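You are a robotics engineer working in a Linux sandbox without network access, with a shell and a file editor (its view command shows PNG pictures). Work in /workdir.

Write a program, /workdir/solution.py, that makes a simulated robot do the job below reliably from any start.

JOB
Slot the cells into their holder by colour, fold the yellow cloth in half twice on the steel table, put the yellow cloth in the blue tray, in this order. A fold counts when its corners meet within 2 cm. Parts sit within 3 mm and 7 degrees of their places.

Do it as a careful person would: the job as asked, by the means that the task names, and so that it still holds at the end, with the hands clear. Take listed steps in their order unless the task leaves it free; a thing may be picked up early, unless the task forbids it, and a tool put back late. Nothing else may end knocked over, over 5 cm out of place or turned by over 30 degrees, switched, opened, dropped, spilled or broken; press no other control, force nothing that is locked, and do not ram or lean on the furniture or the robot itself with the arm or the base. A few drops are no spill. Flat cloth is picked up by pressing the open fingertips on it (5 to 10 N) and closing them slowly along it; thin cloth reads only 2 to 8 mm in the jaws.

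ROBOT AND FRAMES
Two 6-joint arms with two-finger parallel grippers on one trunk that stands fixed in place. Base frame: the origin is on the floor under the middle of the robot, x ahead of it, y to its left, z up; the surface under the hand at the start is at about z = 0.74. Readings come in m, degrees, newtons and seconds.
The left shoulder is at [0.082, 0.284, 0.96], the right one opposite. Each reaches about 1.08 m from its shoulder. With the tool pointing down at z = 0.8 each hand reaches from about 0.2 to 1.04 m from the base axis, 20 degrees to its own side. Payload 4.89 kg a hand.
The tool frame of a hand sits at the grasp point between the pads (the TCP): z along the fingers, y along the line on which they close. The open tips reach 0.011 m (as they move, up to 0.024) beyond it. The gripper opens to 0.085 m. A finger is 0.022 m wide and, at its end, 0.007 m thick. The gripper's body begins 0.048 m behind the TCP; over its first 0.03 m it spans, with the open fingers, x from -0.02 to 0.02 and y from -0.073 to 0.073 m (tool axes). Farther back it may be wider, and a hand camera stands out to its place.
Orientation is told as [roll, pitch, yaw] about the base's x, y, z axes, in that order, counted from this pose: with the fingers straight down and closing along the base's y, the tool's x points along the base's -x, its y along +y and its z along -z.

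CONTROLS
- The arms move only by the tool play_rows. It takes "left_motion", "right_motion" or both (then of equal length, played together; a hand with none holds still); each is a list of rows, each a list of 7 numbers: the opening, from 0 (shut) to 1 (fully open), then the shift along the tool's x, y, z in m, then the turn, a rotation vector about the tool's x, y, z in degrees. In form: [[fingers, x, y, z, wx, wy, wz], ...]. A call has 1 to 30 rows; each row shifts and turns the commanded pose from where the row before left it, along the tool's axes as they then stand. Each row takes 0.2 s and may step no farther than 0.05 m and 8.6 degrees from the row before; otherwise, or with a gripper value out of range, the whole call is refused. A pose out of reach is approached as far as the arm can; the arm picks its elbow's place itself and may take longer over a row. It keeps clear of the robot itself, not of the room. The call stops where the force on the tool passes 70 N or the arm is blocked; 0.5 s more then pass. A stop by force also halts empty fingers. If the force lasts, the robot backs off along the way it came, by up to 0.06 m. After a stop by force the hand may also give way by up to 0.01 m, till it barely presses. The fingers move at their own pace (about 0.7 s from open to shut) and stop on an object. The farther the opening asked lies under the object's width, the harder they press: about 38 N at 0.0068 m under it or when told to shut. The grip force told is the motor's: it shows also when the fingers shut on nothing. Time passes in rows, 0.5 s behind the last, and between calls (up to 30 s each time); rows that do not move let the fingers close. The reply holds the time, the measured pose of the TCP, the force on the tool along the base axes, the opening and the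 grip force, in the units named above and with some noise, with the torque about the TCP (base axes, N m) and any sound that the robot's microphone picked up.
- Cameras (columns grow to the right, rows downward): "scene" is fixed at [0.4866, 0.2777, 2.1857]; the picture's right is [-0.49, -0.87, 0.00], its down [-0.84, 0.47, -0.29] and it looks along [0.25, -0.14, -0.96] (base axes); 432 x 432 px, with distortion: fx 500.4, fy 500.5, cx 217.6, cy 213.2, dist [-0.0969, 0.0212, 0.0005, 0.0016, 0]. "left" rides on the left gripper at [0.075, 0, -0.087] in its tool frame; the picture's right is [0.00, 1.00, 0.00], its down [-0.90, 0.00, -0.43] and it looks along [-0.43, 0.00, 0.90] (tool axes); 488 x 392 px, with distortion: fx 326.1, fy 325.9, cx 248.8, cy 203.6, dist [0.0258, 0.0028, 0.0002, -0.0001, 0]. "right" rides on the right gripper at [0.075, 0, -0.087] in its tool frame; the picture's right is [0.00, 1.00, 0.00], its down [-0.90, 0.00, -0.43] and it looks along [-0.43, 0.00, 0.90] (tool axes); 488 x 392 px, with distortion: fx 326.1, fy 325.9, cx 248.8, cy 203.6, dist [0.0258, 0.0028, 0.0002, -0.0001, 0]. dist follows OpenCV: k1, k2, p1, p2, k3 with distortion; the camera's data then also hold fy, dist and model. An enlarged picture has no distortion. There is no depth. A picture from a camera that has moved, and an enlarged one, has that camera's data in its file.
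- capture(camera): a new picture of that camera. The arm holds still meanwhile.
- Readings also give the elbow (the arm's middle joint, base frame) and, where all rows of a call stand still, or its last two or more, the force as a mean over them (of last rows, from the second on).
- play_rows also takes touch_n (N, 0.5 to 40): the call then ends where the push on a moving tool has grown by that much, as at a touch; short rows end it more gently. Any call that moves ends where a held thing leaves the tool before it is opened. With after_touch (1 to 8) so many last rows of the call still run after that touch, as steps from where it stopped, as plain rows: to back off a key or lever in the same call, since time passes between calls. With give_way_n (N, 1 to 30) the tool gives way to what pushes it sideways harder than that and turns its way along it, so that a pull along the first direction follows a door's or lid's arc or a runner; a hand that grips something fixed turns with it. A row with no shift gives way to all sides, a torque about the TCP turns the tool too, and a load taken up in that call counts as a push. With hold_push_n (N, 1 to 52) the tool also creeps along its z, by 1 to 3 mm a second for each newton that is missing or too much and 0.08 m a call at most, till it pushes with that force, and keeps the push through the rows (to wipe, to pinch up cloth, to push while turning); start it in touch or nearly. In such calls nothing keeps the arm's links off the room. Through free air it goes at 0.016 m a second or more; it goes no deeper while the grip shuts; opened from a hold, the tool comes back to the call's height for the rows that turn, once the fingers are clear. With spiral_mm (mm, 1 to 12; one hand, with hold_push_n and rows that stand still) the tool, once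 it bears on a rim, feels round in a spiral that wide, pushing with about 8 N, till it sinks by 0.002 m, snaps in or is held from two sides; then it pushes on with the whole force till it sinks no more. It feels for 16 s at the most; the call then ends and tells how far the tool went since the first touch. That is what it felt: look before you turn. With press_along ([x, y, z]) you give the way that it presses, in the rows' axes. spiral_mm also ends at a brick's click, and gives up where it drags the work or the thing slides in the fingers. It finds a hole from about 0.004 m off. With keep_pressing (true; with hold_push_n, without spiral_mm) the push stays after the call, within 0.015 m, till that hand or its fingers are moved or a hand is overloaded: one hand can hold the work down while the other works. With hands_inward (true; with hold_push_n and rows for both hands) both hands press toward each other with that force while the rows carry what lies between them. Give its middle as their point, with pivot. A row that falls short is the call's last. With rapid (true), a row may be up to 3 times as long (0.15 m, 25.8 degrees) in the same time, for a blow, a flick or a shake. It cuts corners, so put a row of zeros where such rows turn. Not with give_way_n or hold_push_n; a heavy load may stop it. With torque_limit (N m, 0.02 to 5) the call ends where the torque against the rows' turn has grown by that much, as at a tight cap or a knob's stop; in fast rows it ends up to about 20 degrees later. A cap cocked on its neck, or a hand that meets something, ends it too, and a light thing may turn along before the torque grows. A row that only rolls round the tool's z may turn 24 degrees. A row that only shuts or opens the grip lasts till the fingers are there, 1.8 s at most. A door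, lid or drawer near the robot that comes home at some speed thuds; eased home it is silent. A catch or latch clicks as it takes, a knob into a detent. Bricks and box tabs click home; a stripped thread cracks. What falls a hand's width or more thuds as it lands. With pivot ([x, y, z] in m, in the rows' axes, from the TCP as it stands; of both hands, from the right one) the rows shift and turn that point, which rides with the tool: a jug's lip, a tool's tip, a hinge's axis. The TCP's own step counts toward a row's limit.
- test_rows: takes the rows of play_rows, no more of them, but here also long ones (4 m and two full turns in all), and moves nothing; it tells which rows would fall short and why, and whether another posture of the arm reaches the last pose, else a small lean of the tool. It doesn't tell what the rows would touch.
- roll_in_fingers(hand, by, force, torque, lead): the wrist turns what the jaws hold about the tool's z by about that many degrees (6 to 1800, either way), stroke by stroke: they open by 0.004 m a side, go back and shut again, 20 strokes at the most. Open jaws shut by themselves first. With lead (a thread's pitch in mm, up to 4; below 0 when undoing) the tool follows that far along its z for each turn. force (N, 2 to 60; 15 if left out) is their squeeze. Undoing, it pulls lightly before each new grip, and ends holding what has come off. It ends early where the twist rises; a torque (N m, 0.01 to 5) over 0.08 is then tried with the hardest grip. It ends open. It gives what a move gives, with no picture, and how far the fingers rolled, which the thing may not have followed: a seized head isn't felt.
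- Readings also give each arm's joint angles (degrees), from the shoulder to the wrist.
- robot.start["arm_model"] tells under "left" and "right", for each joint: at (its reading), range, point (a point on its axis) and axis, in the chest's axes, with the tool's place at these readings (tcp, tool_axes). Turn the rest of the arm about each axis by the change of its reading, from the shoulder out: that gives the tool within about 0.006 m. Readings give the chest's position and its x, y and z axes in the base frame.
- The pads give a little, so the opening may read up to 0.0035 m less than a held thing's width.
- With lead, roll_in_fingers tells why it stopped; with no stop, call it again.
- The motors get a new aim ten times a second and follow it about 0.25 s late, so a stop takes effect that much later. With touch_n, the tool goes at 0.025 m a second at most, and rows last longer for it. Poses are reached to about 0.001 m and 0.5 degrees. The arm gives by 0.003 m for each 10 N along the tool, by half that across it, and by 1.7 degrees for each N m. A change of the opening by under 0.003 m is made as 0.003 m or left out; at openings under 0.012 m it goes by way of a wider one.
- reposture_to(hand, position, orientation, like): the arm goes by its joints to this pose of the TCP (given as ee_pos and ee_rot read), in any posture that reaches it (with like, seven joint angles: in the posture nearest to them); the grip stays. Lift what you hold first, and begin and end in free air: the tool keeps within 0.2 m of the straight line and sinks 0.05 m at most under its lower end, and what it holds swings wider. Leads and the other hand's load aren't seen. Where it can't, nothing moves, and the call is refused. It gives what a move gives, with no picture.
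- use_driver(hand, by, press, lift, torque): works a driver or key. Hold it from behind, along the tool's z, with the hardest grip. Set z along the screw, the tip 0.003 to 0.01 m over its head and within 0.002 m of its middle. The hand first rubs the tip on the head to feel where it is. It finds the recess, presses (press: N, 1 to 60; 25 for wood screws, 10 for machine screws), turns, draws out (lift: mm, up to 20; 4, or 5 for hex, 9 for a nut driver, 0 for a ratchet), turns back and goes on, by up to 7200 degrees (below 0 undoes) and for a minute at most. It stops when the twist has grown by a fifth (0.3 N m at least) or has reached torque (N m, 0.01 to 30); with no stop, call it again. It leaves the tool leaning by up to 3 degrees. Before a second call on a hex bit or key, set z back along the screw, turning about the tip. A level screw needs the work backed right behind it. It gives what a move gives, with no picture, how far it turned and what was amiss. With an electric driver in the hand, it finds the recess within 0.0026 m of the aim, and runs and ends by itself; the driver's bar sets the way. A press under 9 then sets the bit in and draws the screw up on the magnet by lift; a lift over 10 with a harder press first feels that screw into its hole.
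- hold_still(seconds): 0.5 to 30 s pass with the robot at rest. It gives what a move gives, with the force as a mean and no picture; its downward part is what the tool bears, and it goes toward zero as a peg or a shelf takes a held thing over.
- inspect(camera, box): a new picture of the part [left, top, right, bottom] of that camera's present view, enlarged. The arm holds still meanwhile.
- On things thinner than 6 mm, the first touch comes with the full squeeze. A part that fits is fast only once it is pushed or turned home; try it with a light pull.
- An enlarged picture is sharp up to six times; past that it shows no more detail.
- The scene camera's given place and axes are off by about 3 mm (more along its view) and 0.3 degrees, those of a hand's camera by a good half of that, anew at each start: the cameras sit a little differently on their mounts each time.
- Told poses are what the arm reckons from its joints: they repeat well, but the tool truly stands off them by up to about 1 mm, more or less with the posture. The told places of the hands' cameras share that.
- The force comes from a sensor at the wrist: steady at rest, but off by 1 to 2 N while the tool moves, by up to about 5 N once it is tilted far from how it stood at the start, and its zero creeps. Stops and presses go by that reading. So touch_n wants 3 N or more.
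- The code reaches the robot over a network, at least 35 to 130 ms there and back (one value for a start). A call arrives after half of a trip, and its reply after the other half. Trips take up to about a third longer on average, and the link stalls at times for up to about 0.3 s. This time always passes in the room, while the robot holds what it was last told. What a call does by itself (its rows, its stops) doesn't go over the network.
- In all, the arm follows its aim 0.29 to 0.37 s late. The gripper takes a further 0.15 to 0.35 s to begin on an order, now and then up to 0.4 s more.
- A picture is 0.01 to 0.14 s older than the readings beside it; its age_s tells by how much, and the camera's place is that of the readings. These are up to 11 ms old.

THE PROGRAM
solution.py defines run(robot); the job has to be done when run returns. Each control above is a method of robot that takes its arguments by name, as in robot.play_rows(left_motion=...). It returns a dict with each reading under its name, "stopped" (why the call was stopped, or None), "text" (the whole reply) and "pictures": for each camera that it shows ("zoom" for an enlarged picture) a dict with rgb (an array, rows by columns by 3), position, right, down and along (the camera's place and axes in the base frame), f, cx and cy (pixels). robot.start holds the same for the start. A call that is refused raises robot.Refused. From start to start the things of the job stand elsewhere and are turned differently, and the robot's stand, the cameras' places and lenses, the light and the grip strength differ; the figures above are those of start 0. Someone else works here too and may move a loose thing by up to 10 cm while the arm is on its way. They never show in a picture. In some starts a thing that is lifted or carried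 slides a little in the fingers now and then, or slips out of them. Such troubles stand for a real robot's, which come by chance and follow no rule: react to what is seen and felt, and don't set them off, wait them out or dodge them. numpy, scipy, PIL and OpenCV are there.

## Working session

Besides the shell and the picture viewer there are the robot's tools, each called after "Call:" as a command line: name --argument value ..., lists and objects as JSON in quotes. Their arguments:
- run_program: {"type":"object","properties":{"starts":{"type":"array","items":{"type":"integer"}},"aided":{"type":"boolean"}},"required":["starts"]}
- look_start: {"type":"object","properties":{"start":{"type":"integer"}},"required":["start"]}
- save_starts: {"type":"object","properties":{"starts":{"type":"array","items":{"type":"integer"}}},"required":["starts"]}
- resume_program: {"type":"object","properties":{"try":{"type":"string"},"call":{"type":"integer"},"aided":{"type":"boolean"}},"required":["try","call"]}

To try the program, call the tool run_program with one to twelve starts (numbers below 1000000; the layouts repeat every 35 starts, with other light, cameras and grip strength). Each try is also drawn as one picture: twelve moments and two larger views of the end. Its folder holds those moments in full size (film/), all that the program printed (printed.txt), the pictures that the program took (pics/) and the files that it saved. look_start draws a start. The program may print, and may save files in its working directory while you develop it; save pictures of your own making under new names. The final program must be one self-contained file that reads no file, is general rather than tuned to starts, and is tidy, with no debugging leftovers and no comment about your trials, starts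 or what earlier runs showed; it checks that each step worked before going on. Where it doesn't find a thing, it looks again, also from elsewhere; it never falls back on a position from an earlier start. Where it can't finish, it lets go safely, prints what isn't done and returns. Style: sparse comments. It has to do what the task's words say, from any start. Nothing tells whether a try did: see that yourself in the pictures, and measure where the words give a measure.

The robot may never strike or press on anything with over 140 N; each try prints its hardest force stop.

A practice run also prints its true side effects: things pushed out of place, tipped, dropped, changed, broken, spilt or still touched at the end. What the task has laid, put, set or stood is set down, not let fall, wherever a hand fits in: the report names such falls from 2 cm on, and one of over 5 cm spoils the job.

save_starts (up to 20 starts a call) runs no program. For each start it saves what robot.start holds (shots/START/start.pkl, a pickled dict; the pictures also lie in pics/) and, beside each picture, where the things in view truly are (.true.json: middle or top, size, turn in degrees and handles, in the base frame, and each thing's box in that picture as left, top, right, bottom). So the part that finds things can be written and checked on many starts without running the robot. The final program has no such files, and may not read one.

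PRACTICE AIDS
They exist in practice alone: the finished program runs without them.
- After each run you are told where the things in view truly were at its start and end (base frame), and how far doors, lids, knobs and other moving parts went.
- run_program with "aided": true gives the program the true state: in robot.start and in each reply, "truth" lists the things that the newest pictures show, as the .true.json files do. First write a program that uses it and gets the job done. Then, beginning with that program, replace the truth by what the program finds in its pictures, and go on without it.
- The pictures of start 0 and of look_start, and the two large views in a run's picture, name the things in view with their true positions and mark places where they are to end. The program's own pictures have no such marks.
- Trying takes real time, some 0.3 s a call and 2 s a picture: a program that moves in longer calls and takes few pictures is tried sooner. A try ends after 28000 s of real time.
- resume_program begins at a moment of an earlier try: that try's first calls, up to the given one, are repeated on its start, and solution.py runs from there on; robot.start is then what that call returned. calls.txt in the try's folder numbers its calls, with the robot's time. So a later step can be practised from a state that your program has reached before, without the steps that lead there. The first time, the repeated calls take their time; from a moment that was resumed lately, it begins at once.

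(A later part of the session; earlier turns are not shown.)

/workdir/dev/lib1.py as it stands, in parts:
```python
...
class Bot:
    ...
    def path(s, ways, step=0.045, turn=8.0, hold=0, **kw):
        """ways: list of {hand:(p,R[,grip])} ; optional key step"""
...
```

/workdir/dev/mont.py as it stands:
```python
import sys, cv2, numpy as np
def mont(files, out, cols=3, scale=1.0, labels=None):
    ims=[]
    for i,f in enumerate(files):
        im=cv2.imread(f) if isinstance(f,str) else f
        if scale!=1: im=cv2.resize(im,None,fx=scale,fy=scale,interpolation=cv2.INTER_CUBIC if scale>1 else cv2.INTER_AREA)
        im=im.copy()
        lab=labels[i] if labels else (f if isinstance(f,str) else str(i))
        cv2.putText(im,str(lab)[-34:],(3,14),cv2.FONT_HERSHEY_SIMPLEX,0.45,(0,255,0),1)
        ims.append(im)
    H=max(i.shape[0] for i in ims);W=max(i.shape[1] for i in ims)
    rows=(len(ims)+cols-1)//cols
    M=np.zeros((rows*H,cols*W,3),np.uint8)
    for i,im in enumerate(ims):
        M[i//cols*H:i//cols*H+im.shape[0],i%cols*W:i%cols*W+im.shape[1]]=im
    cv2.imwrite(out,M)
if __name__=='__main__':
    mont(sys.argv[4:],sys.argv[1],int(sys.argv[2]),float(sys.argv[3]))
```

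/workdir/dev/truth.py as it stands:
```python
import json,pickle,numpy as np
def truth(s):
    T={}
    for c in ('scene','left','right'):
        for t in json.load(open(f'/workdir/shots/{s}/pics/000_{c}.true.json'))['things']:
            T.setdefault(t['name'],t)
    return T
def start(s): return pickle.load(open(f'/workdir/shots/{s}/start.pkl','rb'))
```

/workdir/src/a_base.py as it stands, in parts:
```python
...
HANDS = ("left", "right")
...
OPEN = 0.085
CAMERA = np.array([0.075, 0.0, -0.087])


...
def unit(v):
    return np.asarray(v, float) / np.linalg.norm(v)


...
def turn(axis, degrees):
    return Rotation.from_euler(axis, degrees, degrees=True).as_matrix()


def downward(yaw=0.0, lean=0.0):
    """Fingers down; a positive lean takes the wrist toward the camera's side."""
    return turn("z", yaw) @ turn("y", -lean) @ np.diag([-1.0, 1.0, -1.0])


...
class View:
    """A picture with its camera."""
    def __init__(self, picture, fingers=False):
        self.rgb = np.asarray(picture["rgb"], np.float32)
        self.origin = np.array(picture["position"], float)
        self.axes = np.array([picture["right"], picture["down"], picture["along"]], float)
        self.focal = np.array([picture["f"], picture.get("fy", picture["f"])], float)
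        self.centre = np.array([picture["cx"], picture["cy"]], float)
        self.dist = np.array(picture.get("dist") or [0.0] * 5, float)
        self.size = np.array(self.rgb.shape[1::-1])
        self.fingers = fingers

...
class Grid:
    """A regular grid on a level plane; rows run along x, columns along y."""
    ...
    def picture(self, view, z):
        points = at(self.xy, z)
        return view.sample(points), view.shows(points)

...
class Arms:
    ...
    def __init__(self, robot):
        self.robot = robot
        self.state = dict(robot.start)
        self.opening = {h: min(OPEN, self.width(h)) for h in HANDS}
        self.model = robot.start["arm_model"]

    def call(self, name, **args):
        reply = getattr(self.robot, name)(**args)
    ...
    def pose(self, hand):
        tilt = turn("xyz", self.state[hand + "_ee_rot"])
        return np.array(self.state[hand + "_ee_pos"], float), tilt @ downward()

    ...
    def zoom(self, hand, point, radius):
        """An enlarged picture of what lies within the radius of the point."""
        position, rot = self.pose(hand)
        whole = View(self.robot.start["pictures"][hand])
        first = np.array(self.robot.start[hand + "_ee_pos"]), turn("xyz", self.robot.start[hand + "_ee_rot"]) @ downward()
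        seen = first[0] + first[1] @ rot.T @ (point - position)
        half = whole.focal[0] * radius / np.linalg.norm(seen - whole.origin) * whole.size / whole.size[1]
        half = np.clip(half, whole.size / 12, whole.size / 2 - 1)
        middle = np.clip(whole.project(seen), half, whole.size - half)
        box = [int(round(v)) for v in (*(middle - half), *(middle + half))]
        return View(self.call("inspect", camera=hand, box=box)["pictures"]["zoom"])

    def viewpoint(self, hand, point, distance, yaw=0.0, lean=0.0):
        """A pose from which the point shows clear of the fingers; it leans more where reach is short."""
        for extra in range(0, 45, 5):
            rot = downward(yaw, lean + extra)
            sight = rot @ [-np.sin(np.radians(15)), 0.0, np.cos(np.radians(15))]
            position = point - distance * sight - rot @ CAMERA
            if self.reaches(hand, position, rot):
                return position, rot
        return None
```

```bash
cd /workdir; python3 - <<'EOF'
s=open('src/a_base.py').read()
s=s.replace('''np.array(picture.get("dist") or [0.0] * 5, float)''','''np.zeros(5) if picture.get("dist") is None else np.array(picture["dist"], float)''')
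s=s.replace('CAMERA = np.array([0.075, 0.0, -0.087])\n','')
s=s.replace('''        self.model = robot.start["arm_model"]
''','''        self.model = robot.start["arm_model"]
        self.first = {h: (self.pose(h), View(robot.start["pictures"][h])) for h in HANDS}
''')
s=s.replace('''        whole = View(self.robot.start["pictures"][hand])
        first = np.array(self.robot.start[hand + "_ee_pos"]), turn("xyz", self.robot.start[hand + "_ee_rot"]) @ downward()
        seen = first[0] + first[1] @ rot.T @ (point - position)
''','''        (p0, r0), whole = self.first[hand]
        seen = p0 + r0 @ rot.T @ (point - position)
''')
s=s.replace('''        for extra in range(0, 45, 5):
            rot = downward(yaw, lean + extra)
            sight = rot @ [-np.sin(np.radians(15)), 0.0, np.cos(np.radians(15))]
            position = point - distance * sight - rot @ CAMERA
''','''        (p0, r0), whole = self.first[hand]
        offset = r0.T @ (whole.origin - p0 + distance * unit(whole.axes[2] - 0.19 * whole.axes[1]))
        for extra in range(0, 45, 5):
            rot = downward(yaw, lean + extra)
            position = point - rot @ offset
''')
open('src/a_base.py','w').write(s)
EOF
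cat src/a_base.py dev/d1.py > solution.py; python3 - <<'EOF'
import sys; sys.path.insert(0,'/workdir/dev')
from truth import *
for s in (0,1,5,27):
    d=start(s)
    for h in ('left','right'): p=d['pictures'][h]; print((p['position']-np.array(d[h+'_ee_pos'])).round(4),p['f'],p['cx'],p['cy'],p['rgb'].shape,p['along'].round(3))
EOF
```

```text
[-0.0747  0.0007  0.0882] 326.1 248.8 203.6 (392, 488, 3) [ 0.43   0.    -0.903]
[-0.076  -0.0008  0.0878] 326.1 248.8 203.6 (392, 488, 3) [ 0.43   0.    -0.903]
[-0.0754  0.0002  0.088 ] 326.1 248.8 203.6 (392, 488, 3) [ 0.432  0.001 -0.902]
[-0.0748 -0.0008  0.0878] 326.1 248.8 203.6 (392, 488, 3) [ 0.431 -0.    -0.902]
[-0.0754 -0.0004  0.0878] 326.1 248.8 203.6 (392, 488, 3) [ 0.43  -0.002 -0.903]
[-0.0747  0.0005  0.0876] 326.1 248.8 203.6 (392, 488, 3) [ 0.43  -0.    -0.903]
[-0.0753 -0.0001  0.0882] 326.1 248.8 203.6 (392, 488, 3) [ 0.43   0.001 -0.903]
[-0.0745  0.0002  0.0877] 326.1 248.8 203.6 (392, 488, 3) [ 0.43   0.001 -0.903]
```

Call:
run_program --starts '[0,2,3,4,6,12,18,19,20,26,27,33]' --aided true

```text
start 0: the program crashed; ended at 8 s after 9 calls; force stops 0; side effects: none; picture: runs/018_start0/film.png
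truly, at the start (base frame, m): red reference cell middle [0.802, 0.235, 0.764], turned -163.0 degrees; orange reference cell middle [0.748, 0.224, 0.764], turned 37.0 degrees; yellow reference cell middle [0.778, 0.057, 0.764], turned -71.0 degrees; green reference cell middle [0.727, 0.258, 0.764], turned -171.0 degrees; blue reference cell middle [0.774, 0.095, 0.764], turned -50.0 degrees; purple reference cell middle [0.703, 0.19, 0.764], turned 18.0 degrees; pink reference cell middle [0.853, 0.267, 0.764], turned 5.0 degrees; white reference cell middle [0.746, 0.31, 0.764], turned 124.0 degrees; grey reference cell middle [0.825, 0.008, 0.764], turned 49.0 degrees; black reference cell middle [0.857, 0.348, 0.764], turned -110.0 degrees; yellow cloth middle [0.892, -0.103, 0.759], its own corners [[0.913, -0.075, 0.741], [0.95, -0.172, 0.741], [0.867, -0.206, 0.741], [0.787, 0.015, 0.741]], 31% lying open; steel table top [1.074, -0.06, 0.74], turned -90.0 degrees; cel tray top [0.89, -0.4, 0.744], turned -90.0 degrees; blue tray middle [0.89, -0.4, 0.751], turned -90.0 degrees
truly, at the end (base frame, m): red reference cell middle [0.802, 0.235, 0.764], turned -163.0 degrees; orange reference cell middle [0.748, 0.224, 0.764], turned 37.0 degrees; yellow reference cell middle [0.778, 0.057, 0.764], turned -71.0 degrees; green reference cell middle [0.727, 0.258, 0.764], turned -171.0 degrees; blue reference cell middle [0.774, 0.095, 0.764], turned -50.0 degrees; purple reference cell middle [0.703, 0.19, 0.764], turned 18.0 degrees; pink reference cell middle [0.853, 0.267, 0.764], turned 5.0 degrees; white reference cell middle [0.746, 0.31, 0.764], turned 124.0 degrees; grey reference cell middle [0.825, 0.008, 0.764], turned 49.0 degrees; black reference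 cell middle [0.857, 0.348, 0.764], turned -110.0 degrees; yellow cloth middle [0.892, -0.103, 0.759], its own corners [[0.913, -0.075, 0.741], [0.95, -0.172, 0.741], [0.867, -0.206, 0.741], [0.787, 0.015, 0.741]], 31% lying open; steel table top [1.074, -0.06, 0.74], turned -90.0 degrees; cel tray top [0.89, -0.4, 0.744], turned -90.0 degrees
Traceback (most recent call last):
  File "solution.py", line 273, in run
    H=np.array(truth["wooden cell holder"]["centre"]); E=H[0]-0.29
               ~~~~~^^^^^^^^^^^^^^^^^^^^^^
KeyError: 'wooden cell holder'

start 2: the program crashed; ended at 9 s after 9 calls; force stops 0; side effects: none; picture: runs/018_start2/film.png
truly, at the start (base frame, m): red reference cell middle [0.923, 0.462, 0.764], turned 29.0 degrees; orange reference cell middle [0.85, 0.217, 0.764], turned -140.0 degrees; yellow reference cell middle [0.971, 0.04, 0.764], turned 144.0 degrees; green reference cell middle [0.814, 0.387, 0.764], turned 35.0 degrees; blue reference cell middle [0.784, 0.265, 0.764], turned -132.0 degrees; purple reference cell middle [0.748, 0.293, 0.764], turned -114.0 degrees; pink reference cell middle [0.876, 0.134, 0.764], turned -148.0 degrees; white reference cell middle [0.74, 0.413, 0.764], turned -141.0 degrees; grey reference cell middle [0.732, 0.183, 0.764], turned 112.0 degrees; black reference cell middle [0.841, 0.287, 0.764], turned 76.0 degrees; yellow cloth middle [0.876, -0.056, 0.759], its own corners [[0.884, -0.018, 0.741], [0.955, -0.097, 0.741], [0.902, -0.155, 0.741], [0.741, 0.022, 0.741]], 32% lying open; steel table top [1.074, -0.01, 0.74], turned -90.0 degrees; cel tray top [0.89, -0.35, 0.744], turned -90.0 degrees; blue tray middle [0.89, -0.35, 0.751], turned -90.0 degrees
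truly, at the end (base frame, m): red reference cell middle [0.923, 0.462, 0.764], turned 29.0 degrees; orange reference cell middle [0.85, 0.217, 0.764], turned -140.0 degrees; yellow reference cell middle [0.971, 0.04, 0.764], turned 144.0 degrees; green reference cell middle [0.814, 0.387, 0.764], turned 35.0 degrees; blue reference cell middle [0.784, 0.265, 0.764], turned -132.0 degrees; purple reference cell middle [0.748, 0.293, 0.764], turned -114.0 degrees; pink reference cell middle [0.876, 0.134, 0.764], turned -148.0 degrees; white reference cell middle [0.74, 0.413, 0.764], turned -141.0 degrees; grey reference cell middle [0.732, 0.183, 0.764], turned 112.0 degrees; black reference cell middle [0.841, 0.287, 0.764], turned 76.0 degrees; yellow cloth middle [0.876, -0.056, 0.759], its own corners [[0.884, -0.018, 0.741], [0.955, -0.097, 0.741], [0.902, -0.155, 0.741], [0.741, 0.022, 0.741]], 32% lying open; steel table top [1.074, -0.01, 0.74], turned -90.0 degrees; cel tray top [0.89, -0.35, 0.744], turned -90.0 degrees
Traceback (most recent call last):
  File "solution.py", line 273, in run
    H=np.array(truth["wooden cell holder"]["centre"]); E=H[0]-0.29
               ~~~~~^^^^^^^^^^^^^^^^^^^^^^
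KeyError: 'wooden cell holder'

start 3: the program ran to its end; ended at 68 s after 50 calls; force stops 0; side effects: none; picture: runs/018_start3/film.png
truly, at the start (base frame, m): red reference cell middle [0.843, 0.384, 0.764], turned 149.0 degrees; orange reference cell middle [0.708, 0.18, 0.764], turned 61.0 degrees; yellow reference cell middle [0.843, -0.005, 0.764], turned 94.0 degrees; green reference cell middle [0.668, 0.222, 0.764], turned 102.0 degrees; blue reference cell middle [0.711, 0.052, 0.764], turned 117.0 degrees; purple reference cell middle [0.829, 0.172, 0.764], turned -167.0 degrees; pink reference cell middle [0.757, 0.104, 0.764], turned 64.0 degrees; white reference cell middle [0.765, 0.287, 0.764], turned -21.0 degrees; grey reference cell middle [0.805, 0.107, 0.764], turned -85.0 degrees; black reference cell middle [0.757, 0.226, 0.764], turned -89.0 degrees; yellow cloth middle [0.87, -0.147, 0.756], its own corners [[0.876, -0.113, 0.741], [0.947, -0.179, 0.741], [0.89, -0.246, 0.741], [0.739, -0.064, 0.741]], 31% lying open; steel table top [1.024, -0.11, 0.74], turned -90.0 degrees; cel tray top [0.84, -0.45, 0.744], turned -90.0 degrees; wooden cell holder middle [0.91, 0.2, 0.753], turned -90.0 degrees; blue tray middle [0.84, -0.45, 0.751], turned -90.0 degrees
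truly, at the end (base frame, m): red reference cell middle [0.843, 0.384, 0.764], turned 149.0 degrees; yellow reference cell middle [0.843, -0.005, 0.764], turned 94.0 degrees; green reference cell middle [0.668, 0.222, 0.764], turned 102.0 degrees; blue reference cell middle [0.711, 0.052, 0.764], turned 117.0 degrees; purple reference cell middle [0.829, 0.172, 0.764], turned -167.0 degrees; pink reference cell middle [0.757, 0.104, 0.764], turned 64.0 degrees; white reference cell middle [0.765, 0.287, 0.764], turned -21.0 degrees; grey reference cell middle [0.805, 0.107, 0.764], turned -85.0 degrees; black reference cell middle [0.757, 0.226, 0.764], turned -89.0 degrees; yellow cloth middle [0.87, -0.147, 0.756], its own corners [[0.876, -0.113, 0.741], [0.947, -0.179, 0.741], [0.89, -0.246, 0.741], [0.739, -0.064, 0.741]], 31% lying open; steel table top [1.024, -0.11, 0.74], turned -90.0 degrees; cel tray top [0.84, -0.45, 0.744], turned -90.0 degrees; wooden cell holder middle [0.91, 0.2, 0.753], turned -90.0 degrees; blue tray middle [0.84, -0.45, 0.751], turned -90.0 degrees; leaflet middle [1.112, 0.187, 0.873], turned -94.0 degrees

start 4: the program crashed; ended at 9 s after 9 calls; force stops 0; side effects: none; picture: runs/018_start4/film.png
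truly, at the start (base frame, m): red reference cell middle [0.908, 0.331, 0.764], turned 118.0 degrees; orange reference cell middle [0.79, 0.254, 0.764], turned 42.0 degrees; yellow reference cell middle [0.871, -0.005, 0.764], turned 100.0 degrees; green reference cell middle [0.771, 0.386, 0.764], turned 53.0 degrees; blue reference cell middle [0.774, 0.198, 0.764], turned 4.0 degrees; purple reference cell middle [0.954, 0.359, 0.764], turned 94.0 degrees; pink reference cell middle [0.865, 0.083, 0.764], turned 25.0 degrees; white reference cell middle [0.756, 0.309, 0.764], turned 133.0 degrees; grey reference cell middle [0.765, 0.064, 0.764], turned -38.0 degrees; black reference cell middle [0.844, 0.217, 0.764], turned 151.0 degrees; yellow cloth middle [0.927, -0.17, 0.757], its own corners [[0.93, -0.109, 0.741], [0.995, -0.22, 0.741], [0.928, -0.285, 0.741], [0.787, -0.09, 0.741]], 33% lying open; steel table top [1.074, -0.11, 0.74], turned -90.0 degrees; cel tray top [0.89, -0.45, 0.744], turned -90.0 degrees; blue tray middle [0.89, -0.45, 0.751], turned -90.0 degrees
truly, at the end (base frame, m): red reference cell middle [0.908, 0.331, 0.764], turned 118.0 degrees; orange reference cell middle [0.79, 0.254, 0.764], turned 42.0 degrees; yellow reference cell middle [0.871, -0.005, 0.764], turned 100.0 degrees; green reference cell middle [0.771, 0.386, 0.764], turned 53.0 degrees; blue reference cell middle [0.774, 0.198, 0.764], turned 4.0 degrees; purple reference cell middle [0.954, 0.359, 0.764], turned 94.0 degrees; pink reference cell middle [0.865, 0.083, 0.764], turned 25.0 degrees; white reference cell middle [0.756, 0.309, 0.764], turned 133.0 degrees; grey reference cell middle [0.765, 0.064, 0.764], turned -38.0 degrees; black reference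 cell middle [0.844, 0.217, 0.764], turned 151.0 degrees; yellow cloth middle [0.927, -0.17, 0.757], its own corners [[0.93, -0.109, 0.741], [0.995, -0.22, 0.741], [0.928, -0.285, 0.741], [0.787, -0.09, 0.741]], 33% lying open; steel table top [1.074, -0.11, 0.74], turned -90.0 degrees; cel tray top [0.89, -0.45, 0.744], turned -90.0 degrees
Traceback (most recent call last):
  File "solution.py", line 273, in run
    H=np.array(truth["wooden cell holder"]["centre"]); E=H[0]-0.29
               ~~~~~^^^^^^^^^^^^^^^^^^^^^^
KeyError: 'wooden cell holder'

start 6: the program crashed; ended at 8 s after 9 calls; force stops 0; side effects: none; picture: runs/018_start6/film.png
truly, at the start (base frame, m): red reference cell middle [0.743, 0.354, 0.764], turned 6.0 degrees; orange reference cell middle [0.819, 0.481, 0.764], turned 132.0 degrees; yellow reference cell middle [0.833, 0.265, 0.764], turned 70.0 degrees; green reference cell middle [0.809, 0.551, 0.764], turned 152.0 degrees; blue reference cell middle [0.791, 0.377, 0.764], turned -122.0 degrees; purple reference cell middle [0.72, 0.411, 0.764], turned 61.0 degrees; pink reference cell middle [0.798, 0.262, 0.764], turned -124.0 degrees; white reference cell middle [0.793, 0.418, 0.764], turned -19.0 degrees; grey reference cell middle [0.805, 0.203, 0.764], turned 92.0 degrees; black reference cell middle [0.824, 0.333, 0.764], turned -99.0 degrees; yellow cloth middle [0.885, -0.003, 0.759], its own corners [[0.896, 0.045, 0.741], [0.941, -0.061, 0.741], [0.881, -0.102, 0.741], [0.774, 0.098, 0.741]], 31% lying open; steel table top [1.074, 0.04, 0.74], turned -90.0 degrees; cel tray top [0.89, -0.3, 0.744], turned -90.0 degrees
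truly, at the end (base frame, m): red reference cell middle [0.743, 0.354, 0.764], turned 6.0 degrees; orange reference cell middle [0.819, 0.481, 0.764], turned 132.0 degrees; yellow reference cell middle [0.833, 0.265, 0.764], turned 70.0 degrees; green reference cell middle [0.809, 0.551, 0.764], turned 152.0 degrees; blue reference cell middle [0.791, 0.377, 0.764], turned -122.0 degrees; purple reference cell middle [0.72, 0.411, 0.764], turned 61.0 degrees; pink reference cell middle [0.798, 0.262, 0.764], turned -124.0 degrees; white reference cell middle [0.793, 0.418, 0.764], turned -19.0 degrees; grey reference cell middle [0.805, 0.203, 0.764], turned 92.0 degrees; black reference cell middle [0.824, 0.333, 0.764], turned -99.0 degrees; yellow cloth middle [0.885, -0.003, 0.759], its own corners [[0.896, 0.045, 0.741], [0.941, -0.061, 0.741], [0.881, -0.102, 0.741], [0.774, 0.098, 0.741]], 31% lying open; steel table top [1.074, 0.04, 0.74], turned -90.0 degrees; cel tray top [0.89, -0.3, 0.744], turned -90.0 degrees
Traceback (most recent call last):
  File "solution.py", line 273, in run
    H=np.array(truth["wooden cell holder"]["centre"]); E=H[0]-0.29
               ~~~~~^^^^^^^^^^^^^^^^^^^^^^
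KeyError: 'wooden cell holder'

start 12: the program ran to its end; ended at 66 s after 50 calls; force stops 0; side effects: none; picture: runs/018_start12/film.png
truly, at the start (base frame, m): red reference cell middle [0.848, 0.458, 0.764], turned 156.0 degrees; orange reference cell middle [0.654, 0.31, 0.764], turned 15.0 degrees; yellow reference cell middle [0.773, 0.029, 0.764], turned -69.0 degrees; green reference cell middle [0.609, 0.336, 0.764], turned -179.0 degrees; blue reference cell middle [0.702, 0.152, 0.764], turned 9.0 degrees; purple reference cell middle [0.717, 0.259, 0.764], turned -8.0 degrees; pink reference cell middle [0.742, 0.174, 0.764], turned -180.0 degrees; white reference cell middle [0.783, 0.315, 0.764], turned 4.0 degrees; grey reference cell middle [0.724, 0.063, 0.764], turned 0.0 degrees; black reference cell middle [0.648, 0.179, 0.764], turned 94.0 degrees; yellow cloth middle [0.755, -0.093, 0.758], its own corners [[0.784, -0.052, 0.741], [0.815, -0.165, 0.741], [0.724, -0.21, 0.741], [0.669, 0.032, 0.741]], 34% lying open; steel table top [0.974, -0.06, 0.74], turned -90.0 degrees; cel tray top [0.79, -0.4, 0.744], turned -90.0 degrees; wooden cell holder middle [0.86, 0.25, 0.753], turned -90.0 degrees
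truly, at the end (base frame, m): red reference cell middle [0.848, 0.458, 0.764], turned 156.0 degrees; orange reference cell middle [0.654, 0.31, 0.764], turned 15.0 degrees; green reference cell middle [0.609, 0.336, 0.764], turned -179.0 degrees; blue reference cell middle [0.702, 0.152, 0.764], turned 9.0 degrees; purple reference cell middle [0.717, 0.259, 0.764], turned -8.0 degrees; white reference cell middle [0.783, 0.315, 0.764], turned 4.0 degrees; yellow cloth middle [0.755, -0.093, 0.758], its own corners [[0.784, -0.052, 0.741], [0.815, -0.165, 0.741], [0.724, -0.21, 0.741], [0.669, 0.032, 0.741]], 34% lying open; steel table top [0.974, -0.06, 0.74], turned -90.0 degrees; cel tray top [0.79, -0.4, 0.744], turned -90.0 degrees; wooden cell holder middle [0.86, 0.25, 0.753], turned -90.0 degrees; leaflet middle [1.067, 0.143, 0.873], turned -88.0 degrees; blue tray middle [0.79, -0.4, 0.751], turned -90.0 degrees

start 18: the program crashed; ended at 8 s after 9 calls; force stops 0; side effects: none; picture: runs/018_start18/film.png
truly, at the start (base frame, m): red reference cell middle [0.897, 0.324, 0.764], turned -119.0 degrees; orange reference cell middle [0.694, 0.11, 0.764], turned 44.0 degrees; yellow reference cell middle [0.81, 0.018, 0.764], turned 83.0 degrees; green reference cell middle [0.677, 0.302, 0.764], turned -121.0 degrees; blue reference cell middle [0.776, 0.052, 0.764], turned 172.0 degrees; purple reference cell middle [0.736, 0.121, 0.764], turned -82.0 degrees; pink reference cell middle [0.925, -0.019, 0.764], turned -79.0 degrees; white reference cell middle [0.793, 0.273, 0.764], turned 152.0 degrees; grey reference cell middle [0.757, -0.058, 0.764], turned -47.0 degrees; black reference cell middle [0.793, 0.124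, 0.764], turned -99.0 degrees; yellow cloth middle [0.844, -0.207, 0.756], its own corners [[0.846, -0.15, 0.741], [0.916, -0.247, 0.741], [0.852, -0.325, 0.741], [0.7, -0.141, 0.741]], 33% lying open; steel table top [1.024, -0.16, 0.74], turned -90.0 degrees; cel tray top [0.84, -0.5, 0.744], turned -90.0 degrees; blue tray middle [0.84, -0.5, 0.751], turned -90.0 degrees; wooden cell holder middle [0.91, 0.15, 0.753], turned -90.0 degrees
truly, at the end (base frame, m): red reference cell middle [0.897, 0.324, 0.764], turned -119.0 degrees; orange reference cell middle [0.694, 0.11, 0.764], turned 44.0 degrees; yellow reference cell middle [0.81, 0.018, 0.764], turned 83.0 degrees; green reference cell middle [0.677, 0.302, 0.764], turned -121.0 degrees; blue reference cell middle [0.776, 0.052, 0.764], turned 172.0 degrees; purple reference cell middle [0.736, 0.121, 0.764], turned -82.0 degrees; pink reference cell middle [0.925, -0.019, 0.764], turned -79.0 degrees; white reference cell middle [0.793, 0.273, 0.764], turned 152.0 degrees; grey reference cell middle [0.757, -0.058, 0.764], turned -47.0 degrees; black reference cell middle [0.793, 0.124, 0.764], turned -99.0 degrees; yellow cloth middle [0.844, -0.207, 0.756], its own corners [[0.846, -0.15, 0.741], [0.916, -0.247, 0.741], [0.852, -0.325, 0.741], [0.7, -0.141, 0.741]], 33% lying open; steel table top [1.024, -0.16, 0.74], turned -90.0 degrees; cel tray top [0.84, -0.5, 0.744], turned -90.0 degrees; blue tray middle [0.84, -0.5, 0.751], turned -90.0 degrees
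Traceback (most recent call last):
  File "solution.py", line 273, in run
    H=np.array(truth["wooden cell holder"]["centre"]); E=H[0]-0.29
               ~~~~~^^^^^^^^^^^^^^^^^^^^^^
KeyError: 'wooden cell holder'

start 19: the program crashed; ended at 7 s after 9 calls; force stops 0; side effects: none; picture: runs/018_start19/film.png
truly, at the start (base frame, m): red reference cell middle [0.812, 0.363, 0.764], turned -156.0 degrees; orange reference cell middle [0.839, 0.21, 0.764], turned 10.0 degrees; yellow reference cell middle [0.775, 0.148, 0.764], turned -51.0 degrees; green reference cell middle [0.845, 0.51, 0.764], turned -9.0 degrees; blue reference cell middle [0.757, 0.196, 0.764], turned -138.0 degrees; purple reference cell middle [0.858, 0.31, 0.764], turned -67.0 degrees; pink reference cell middle [0.897, 0.217, 0.764], turned 96.0 degrees; white reference cell middle [0.859, 0.426, 0.764], turned 129.0 degrees; grey reference cell middle [0.717, 0.173, 0.764], turned 7.0 degrees; black reference cell middle [0.877, 0.392, 0.764], turned 28.0 degrees; yellow cloth middle [0.867, -0.021, 0.758], its own corners [[0.86, 0.028, 0.741], [0.952, -0.048, 0.741], [0.918, -0.104, 0.741], [0.71, 0.005, 0.741]], 31% lying open; steel table top [1.074, 0.04, 0.74], turned -90.0 degrees; cel tray top [0.89, -0.3, 0.744], turned -90.0 degrees; wooden cell holder middle [0.96, 0.35, 0.753], turned -90.0 degrees
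truly, at the end (base frame, m): red reference cell middle [0.812, 0.363, 0.764], turned -156.0 degrees; orange reference cell middle [0.839, 0.21, 0.764], turned 10.0 degrees; yellow reference cell middle [0.775, 0.148, 0.764], turned -51.0 degrees; green reference cell middle [0.845, 0.51, 0.764], turned -9.0 degrees; blue reference cell middle [0.757, 0.196, 0.764], turned -138.0 degrees; pink reference cell middle [0.897, 0.217, 0.764], turned 96.0 degrees; white reference cell middle [0.859, 0.426, 0.764], turned 129.0 degrees; grey reference cell middle [0.717, 0.173, 0.764], turned 7.0 degrees; black reference cell middle [0.877, 0.392, 0.764], turned 28.0 degrees; yellow cloth middle [0.867, -0.021, 0.758], its own corners [[0.86, 0.028, 0.741], [0.952, -0.048, 0.741], [0.918, -0.104, 0.741], [0.71, 0.005, 0.741]], 31% lying open; steel table top [1.074, 0.04, 0.74], turned -90.0 degrees; cel tray top [0.89, -0.3, 0.744], turned -90.0 degrees
Traceback (most recent call last):
  File "solution.py", line 273, in run
    H=np.array(truth["wooden cell holder"]["centre"]); E=H[0]-0.29
               ~~~~~^^^^^^^^^^^^^^^^^^^^^^
KeyError: 'wooden cell holder'

start 20: the program ran to its end; ended at 65 s after 50 calls; force stops 0; side effects: none; picture: runs/018_start20/film.png
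truly, at the start (base frame, m): red reference cell middle [0.906, 0.598, 0.764], turned -95.0 degrees; orange reference cell middle [0.82, 0.439, 0.764], turned 17.0 degrees; yellow reference cell middle [0.765, 0.108, 0.764], turned -65.0 degrees; green reference cell middle [0.736, 0.546, 0.764], turned 54.0 degrees; blue reference cell middle [0.735, 0.208, 0.764], turned 107.0 degrees; purple reference cell middle [0.708, 0.307, 0.764], turned -46.0 degrees; pink reference cell middle [0.883, 0.187, 0.764], turned 88.0 degrees; white reference cell middle [0.779, 0.41, 0.764], turned -95.0 degrees; grey reference cell middle [0.662, 0.331, 0.764], turned -66.0 degrees; black reference cell middle [0.828, 0.391, 0.764], turned 167.0 degrees; yellow cloth middle [0.805, 0.042, 0.759], its own corners [[0.8, 0.086, 0.741], [0.887, 0.04, 0.741], [0.851, -0.053, 0.741], [0.654, 0.083, 0.741]], 32% lying open; steel table top [1.024, 0.04, 0.74], turned -90.0 degrees; cel tray top [0.84, -0.3, 0.744], turned -90.0 degrees
truly, at the end (base frame, m): red reference cell middle [0.906, 0.598, 0.764], turned -95.0 degrees; orange reference cell middle [0.82, 0.439, 0.764], turned 17.0 degrees; pink reference cell middle [0.883, 0.187, 0.764], turned 88.0 degrees; white reference cell middle [0.779, 0.41, 0.764], turned -95.0 degrees; black reference cell middle [0.828, 0.391, 0.764], turned 167.0 degrees; yellow cloth middle [0.805, 0.042, 0.759], its own corners [[0.8, 0.086, 0.741], [0.887, 0.04, 0.741], [0.851, -0.053, 0.741], [0.654, 0.083, 0.741]], 32% lying open; steel table top [1.024, 0.04, 0.74], turned -90.0 degrees; cel tray top [0.84, -0.3, 0.744], turned -90.0 degrees; wooden cell holder middle [0.91, 0.35, 0.753], turned -90.0 degrees; leaflet middle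 [1.244, 0.276, 0.873], turned -100.0 degrees; blue tray middle [0.84, -0.3, 0.751], turned -90.0 degrees

start 26: the program crashed; ended at 9 s after 9 calls; force stops 0; side effects: none; picture: runs/018_start26/film.png
truly, at the start (base frame, m): red reference cell middle [0.752, 0.298, 0.764], turned -136.0 degrees; orange reference cell middle [0.745, 0.129, 0.764], turned -144.0 degrees; yellow reference cell middle [0.941, -0.058, 0.764], turned 61.0 degrees; green reference cell middle [0.796, 0.399, 0.764], turned 165.0 degrees; blue reference cell middle [0.735, 0.169, 0.764], turned -109.0 degrees; purple reference cell middle [0.911, 0.372, 0.764], turned -43.0 degrees; pink reference cell middle [0.857, 0.092, 0.764], turned 176.0 degrees; white reference cell middle [0.754, 0.225, 0.764], turned 130.0 degrees; grey reference cell middle [0.796, 0.115, 0.764], turned -8.0 degrees; black reference cell middle [0.88, 0.276, 0.764], turned -67.0 degrees; yellow cloth middle [0.861, -0.142, 0.758], its own corners [[0.888, -0.112, 0.741], [0.899, -0.214, 0.741], [0.809, -0.242, 0.741], [0.793, -0.014, 0.741]], 30% lying open; steel table top [1.074, -0.11, 0.74], turned -90.0 degrees; cel tray top [0.89, -0.45, 0.744], turned -90.0 degrees; wooden cell holder middle [0.96, 0.2, 0.753], turned -90.0 degrees
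truly, at the end (base frame, m): red reference cell middle [0.752, 0.298, 0.764], turned -136.0 degrees; orange reference cell middle [0.745, 0.129, 0.764], turned -144.0 degrees; yellow reference cell middle [0.941, -0.058, 0.764], turned 61.0 degrees; green reference cell middle [0.796, 0.399, 0.764], turned 165.0 degrees; blue reference cell middle [0.735, 0.169, 0.764], turned -109.0 degrees; purple reference cell middle [0.911, 0.372, 0.764], turned -43.0 degrees; pink reference cell middle [0.857, 0.092, 0.764], turned 176.0 degrees; white reference cell middle [0.754, 0.225, 0.764], turned 130.0 degrees; grey reference cell middle [0.796, 0.115, 0.764], turned -8.0 degrees; black reference cell middle [0.88, 0.276, 0.764], turned -67.0 degrees; yellow cloth middle [0.861, -0.142, 0.758], its own corners [[0.888, -0.112, 0.741], [0.899, -0.214, 0.741], [0.809, -0.242, 0.741], [0.793, -0.014, 0.741]], 30% lying open; steel table top [1.074, -0.11, 0.74], turned -90.0 degrees; cel tray top [0.89, -0.45, 0.744], turned -90.0 degrees
Traceback (most recent call last):
  File "solution.py", line 273, in run
    H=np.array(truth["wooden cell holder"]["centre"]); E=H[0]-0.29
               ~~~~~^^^^^^^^^^^^^^^^^^^^^^
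KeyError: 'wooden cell holder'

start 27: the program ran to its end; ended at 62 s after 50 calls; force stops 0; side effects: none; picture: runs/018_start27/film.png
truly, at the start (base frame, m): red reference cell middle [0.803, 0.466, 0.764], turned -6.0 degrees; orange reference cell middle [0.635, 0.215, 0.764], turned 157.0 degrees; yellow reference cell middle [0.875, 0.069, 0.764], turned -135.0 degrees; green reference cell middle [0.675, 0.408, 0.764], turned -18.0 degrees; blue reference cell middle [0.73, 0.323, 0.764], turned 97.0 degrees; purple reference cell middle [0.827, 0.435, 0.764], turned -19.0 degrees; pink reference cell middle [0.738, 0.162, 0.764], turned 90.0 degrees; white reference cell middle [0.69, 0.228, 0.764], turned 136.0 degrees; grey reference cell middle [0.798, 0.152, 0.764], turned -167.0 degrees; black reference cell middle [0.784, 0.276, 0.764], turned -39.0 degrees; yellow cloth middle [0.846, -0.023, 0.758], its own corners [[0.863, 0.017, 0.741], [0.904, -0.081, 0.741], [0.849, -0.131, 0.741], [0.736, 0.071, 0.742]], 30% lying open; cel tray top [0.79, -0.35, 0.744], turned -90.0 degrees; blue tray middle [0.79, -0.35, 0.751], turned -90.0 degrees; wooden cell holder middle [0.86, 0.3, 0.753], turned -90.0 degrees
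truly, at the end (base frame, m): red reference cell middle [0.803, 0.466, 0.764], turned -6.0 degrees; orange reference cell middle [0.635, 0.215, 0.764], turned 157.0 degrees; yellow reference cell middle [0.875, 0.069, 0.764], turned -135.0 degrees; green reference cell middle [0.675, 0.408, 0.764], turned -18.0 degrees; blue reference cell middle [0.73, 0.323, 0.764], turned 97.0 degrees; purple reference cell middle [0.827, 0.435, 0.764], turned -19.0 degrees; pink reference cell middle [0.738, 0.162, 0.764], turned 90.0 degrees; white reference cell middle [0.69, 0.228, 0.764], turned 136.0 degrees; grey reference cell middle [0.798, 0.152, 0.764], turned -167.0 degrees; black reference cell middle [0.784, 0.276, 0.764], turned -39.0 degrees; yellow cloth middle [0.846, -0.023, 0.758], its own corners [[0.863, 0.017, 0.741], [0.904, -0.081, 0.741], [0.849, -0.131, 0.741], [0.736, 0.071, 0.742]], 30% lying open; cel tray top [0.79, -0.35, 0.744], turned -90.0 degrees; wooden cell holder middle [0.86, 0.3, 0.753], turned -90.0 degrees; leaflet middle [1.073, 0.249, 0.873], turned -79.0 degrees; blue tray middle [0.79, -0.35, 0.751], turned -90.0 degrees

start 33: the program ran to its end; ended at 64 s after 50 calls; force stops 0; side effects: none; picture: runs/018_start33/film.png
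truly, at the start (base frame, m): red reference cell middle [0.854, 0.475, 0.764], turned 47.0 degrees; orange reference cell middle [0.758, 0.322, 0.764], turned -107.0 degrees; yellow reference cell middle [0.761, 0.087, 0.764], turned 119.0 degrees; green reference cell middle [0.678, 0.357, 0.764], turned 89.0 degrees; blue reference cell middle [0.713, 0.202, 0.764], turned 142.0 degrees; purple reference cell middle [0.819, 0.336, 0.764], turned 119.0 degrees; pink reference cell middle [0.833, 0.14, 0.764], turned -4.0 degrees; white reference cell middle [0.73, 0.474, 0.764], turned -24.0 degrees; grey reference cell middle [0.746, 0.233, 0.764], turned 56.0 degrees; black reference cell middle [0.784, 0.282, 0.764], turned -113.0 degrees; yellow cloth middle [0.837, -0.062, 0.758], its own corners [[0.832, -0.01, 0.741], [0.919, -0.093, 0.741], [0.858, -0.151, 0.741], [0.681, -0.025, 0.742]], 33% lying open; steel table top [1.024, -0.01, 0.74], turned -90.0 degrees; cel tray top [0.84, -0.35, 0.744], turned -90.0 degrees
truly, at the end (base frame, m): orange reference cell middle [0.758, 0.322, 0.764], turned -107.0 degrees; yellow reference cell middle [0.761, 0.087, 0.764], turned 119.0 degrees; green reference cell middle [0.678, 0.357, 0.764], turned 89.0 degrees; blue reference cell middle [0.713, 0.202, 0.764], turned 142.0 degrees; purple reference cell middle [0.819, 0.336, 0.764], turned 119.0 degrees; pink reference cell middle [0.833, 0.14, 0.764], turned -4.0 degrees; white reference cell middle [0.73, 0.474, 0.764], turned -24.0 degrees; grey reference cell middle [0.746, 0.233, 0.764], turned 56.0 degrees; black reference cell middle [0.784, 0.282, 0.764], turned -113.0 degrees; yellow cloth middle [0.837, -0.062, 0.758], its own corners [[0.832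, -0.01, 0.741], [0.919, -0.093, 0.741], [0.858, -0.151, 0.741], [0.681, -0.025, 0.742]], 33% lying open; steel table top [1.024, -0.01, 0.74], turned -90.0 degrees; cel tray top [0.84, -0.35, 0.744], turned -90.0 degrees; wooden cell holder middle [0.91, 0.3, 0.753], turned -90.0 degrees; blue tray middle [0.84, -0.35, 0.751], turned -90.0 degrees
```

```bash
cd /workdir; cat > dev/data.py <<'EOF'
import sys,pickle,json,glob,os,cv2,numpy as np
sys.path.insert(0,'/workdir/dev')
from mont import mont
from truth import truth,start
def source(*names):
    return "\n".join(open(f).read() for f in sorted(glob.glob('/workdir/src/*.py')) if not names or os.path.basename(f)[0] in names)
exec(source())
np.set_printoptions(precision=4,suppress=True,linewidth=200)
def load(run):
    shots,T=pickle.load(open(f'/workdir/runs/{run}/shots.pkl','rb')); out={}
    for k,d in shots.items():
        v=View.__new__(View); v.__dict__.update(d); v.rgb=v.rgb.astype(np.float32); out[k]=v
    return out,T
def pic(path):
    j=json.load(open(path[:-4]+'.json')); j['rgb']=cv2.imread(path)[...,::-1]
    return View(j,fingers='zoom' not in path and 'scene' not in path)
def pics(run): return {os.path.basename(f)[:-4]:pic(f) for f in sorted(glob.glob(f'/workdir/runs/{run}/pics/*.png'))}
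def bgr(x): return np.ascontiguousarray(np.clip(x,0,255).astype(np.uint8)[...,::-1])
EOF
cat runs/018_start0/pics/002_left.json | tr -d ' \n' | cut -c1-500; echo; python3 - <<'EOF'
exec(open('/workdir/dev/data.py').read())
ims=[];labs=[]
for s in (0,2,3,4,6,12,18,19,20,26,27,33):
    P=pics(f'018_start{s}'); k=list(P)[3:9]
    g=Grid((0.35,-0.85),(1.3,0.85),0.0035); acc=[]
    for n in k:
        im,ok=g.picture(P[n],0.74); im[~ok]=np.nan; acc.append(im)
    m=np.nan_to_num(np.nanmedian(acc,0)); ims.append(bgr(m[::-1,::-1])); labs.append(s)
mont(ims,'/workdir/view/a.png',4,1.0,labs)
EOF
```

```text
{"position":[0.4926,0.502,1.2142],"right":[0.0005,1.0,-0.0037],"down":[0.9365,0.0008,0.3505],"along":[0.3505,-0.0037,-0.9365],"f":326.1,"cx":248.8,"cy":203.6,"fy":325.9,"dist":[0.0258,0.0028,0.0002,-0.0001,0],"model":"radial","age_s":0.046}
<stdin>:8: RuntimeWarning: All-NaN slice encountered
```

View /workdir/view/a.png

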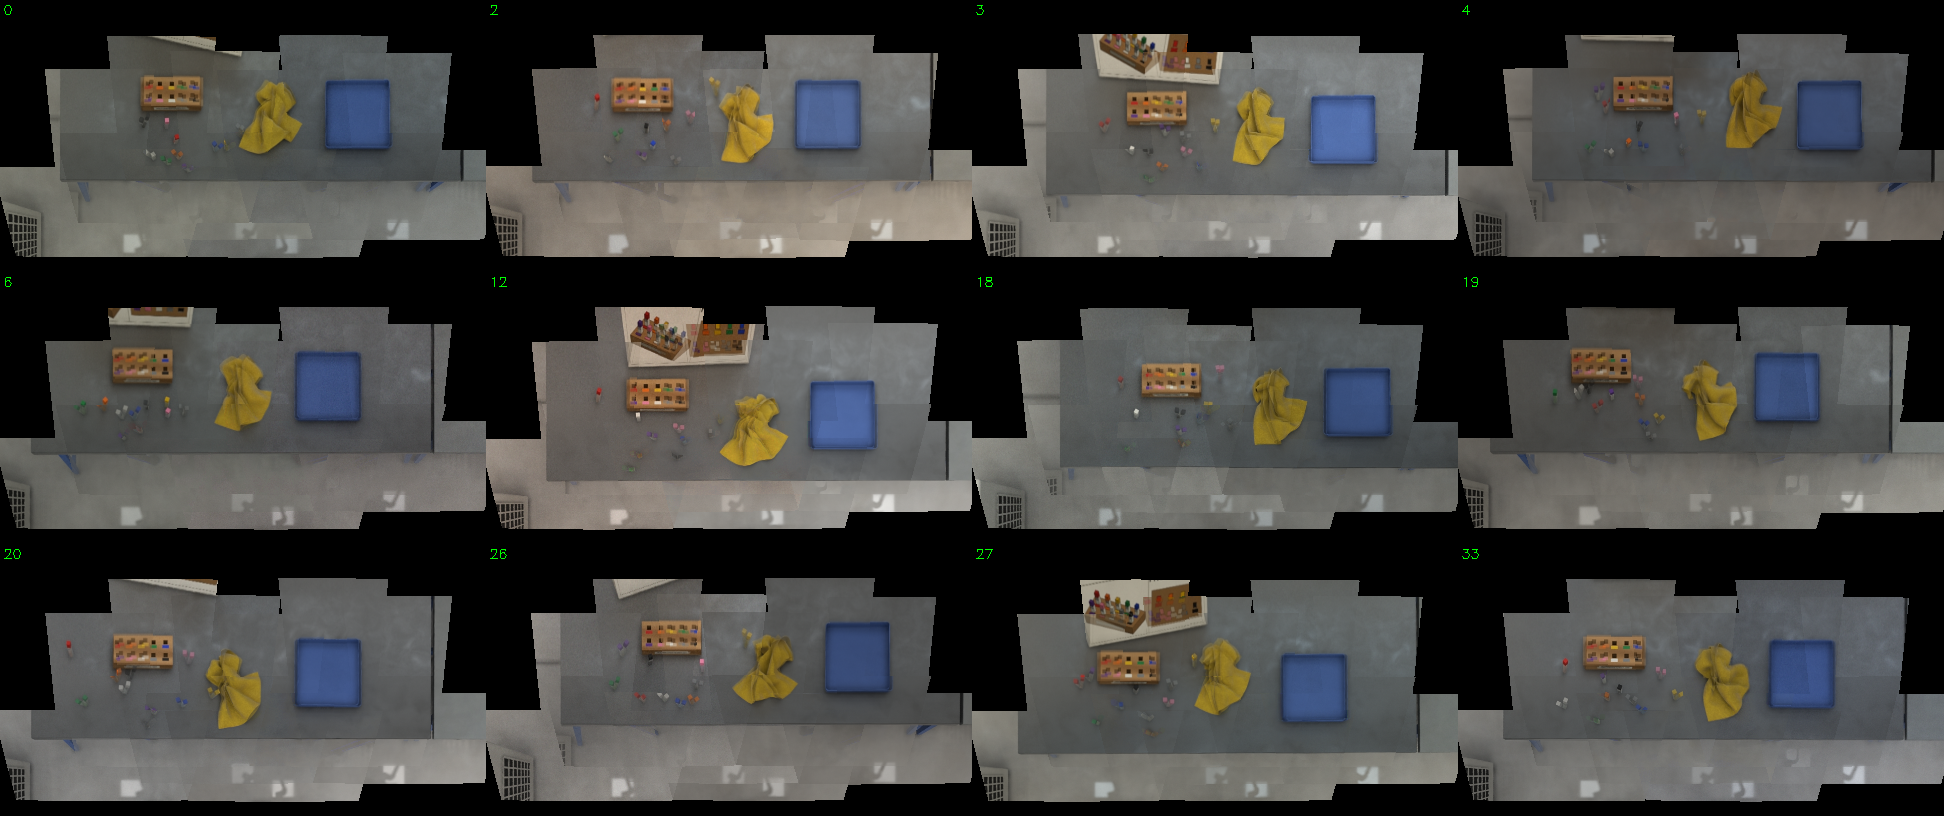

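```bash
cd /workdir; python3 - <<'EOF'
exec(open('/workdir/dev/data.py').read())
ims=[];labs=[]
for s in (3,12,20,27,33):
    S,T=load(f'018_start{s}')
    for k in S:
        if k[:-1] in('grey','black','white') or (k[:4] not in('over','surv','clot','hold') and len([l for l in labs if l.startswith(str(s)+' ')])<8): ims.append(bgr(S[k].rgb)); labs.append(f'{s} {k}')
mont(ims,'/workdir/view/a.png',8,0.5,labs)
S,T=load('018_start12')
mont([bgr(S[k].rgb) for k in ('survey0','survey1','survey2','survey5','survey6','survey7','holder','cloth')],'/workdir/view/b.png',4,0.9)
EOF
```

```text
(no output)
```

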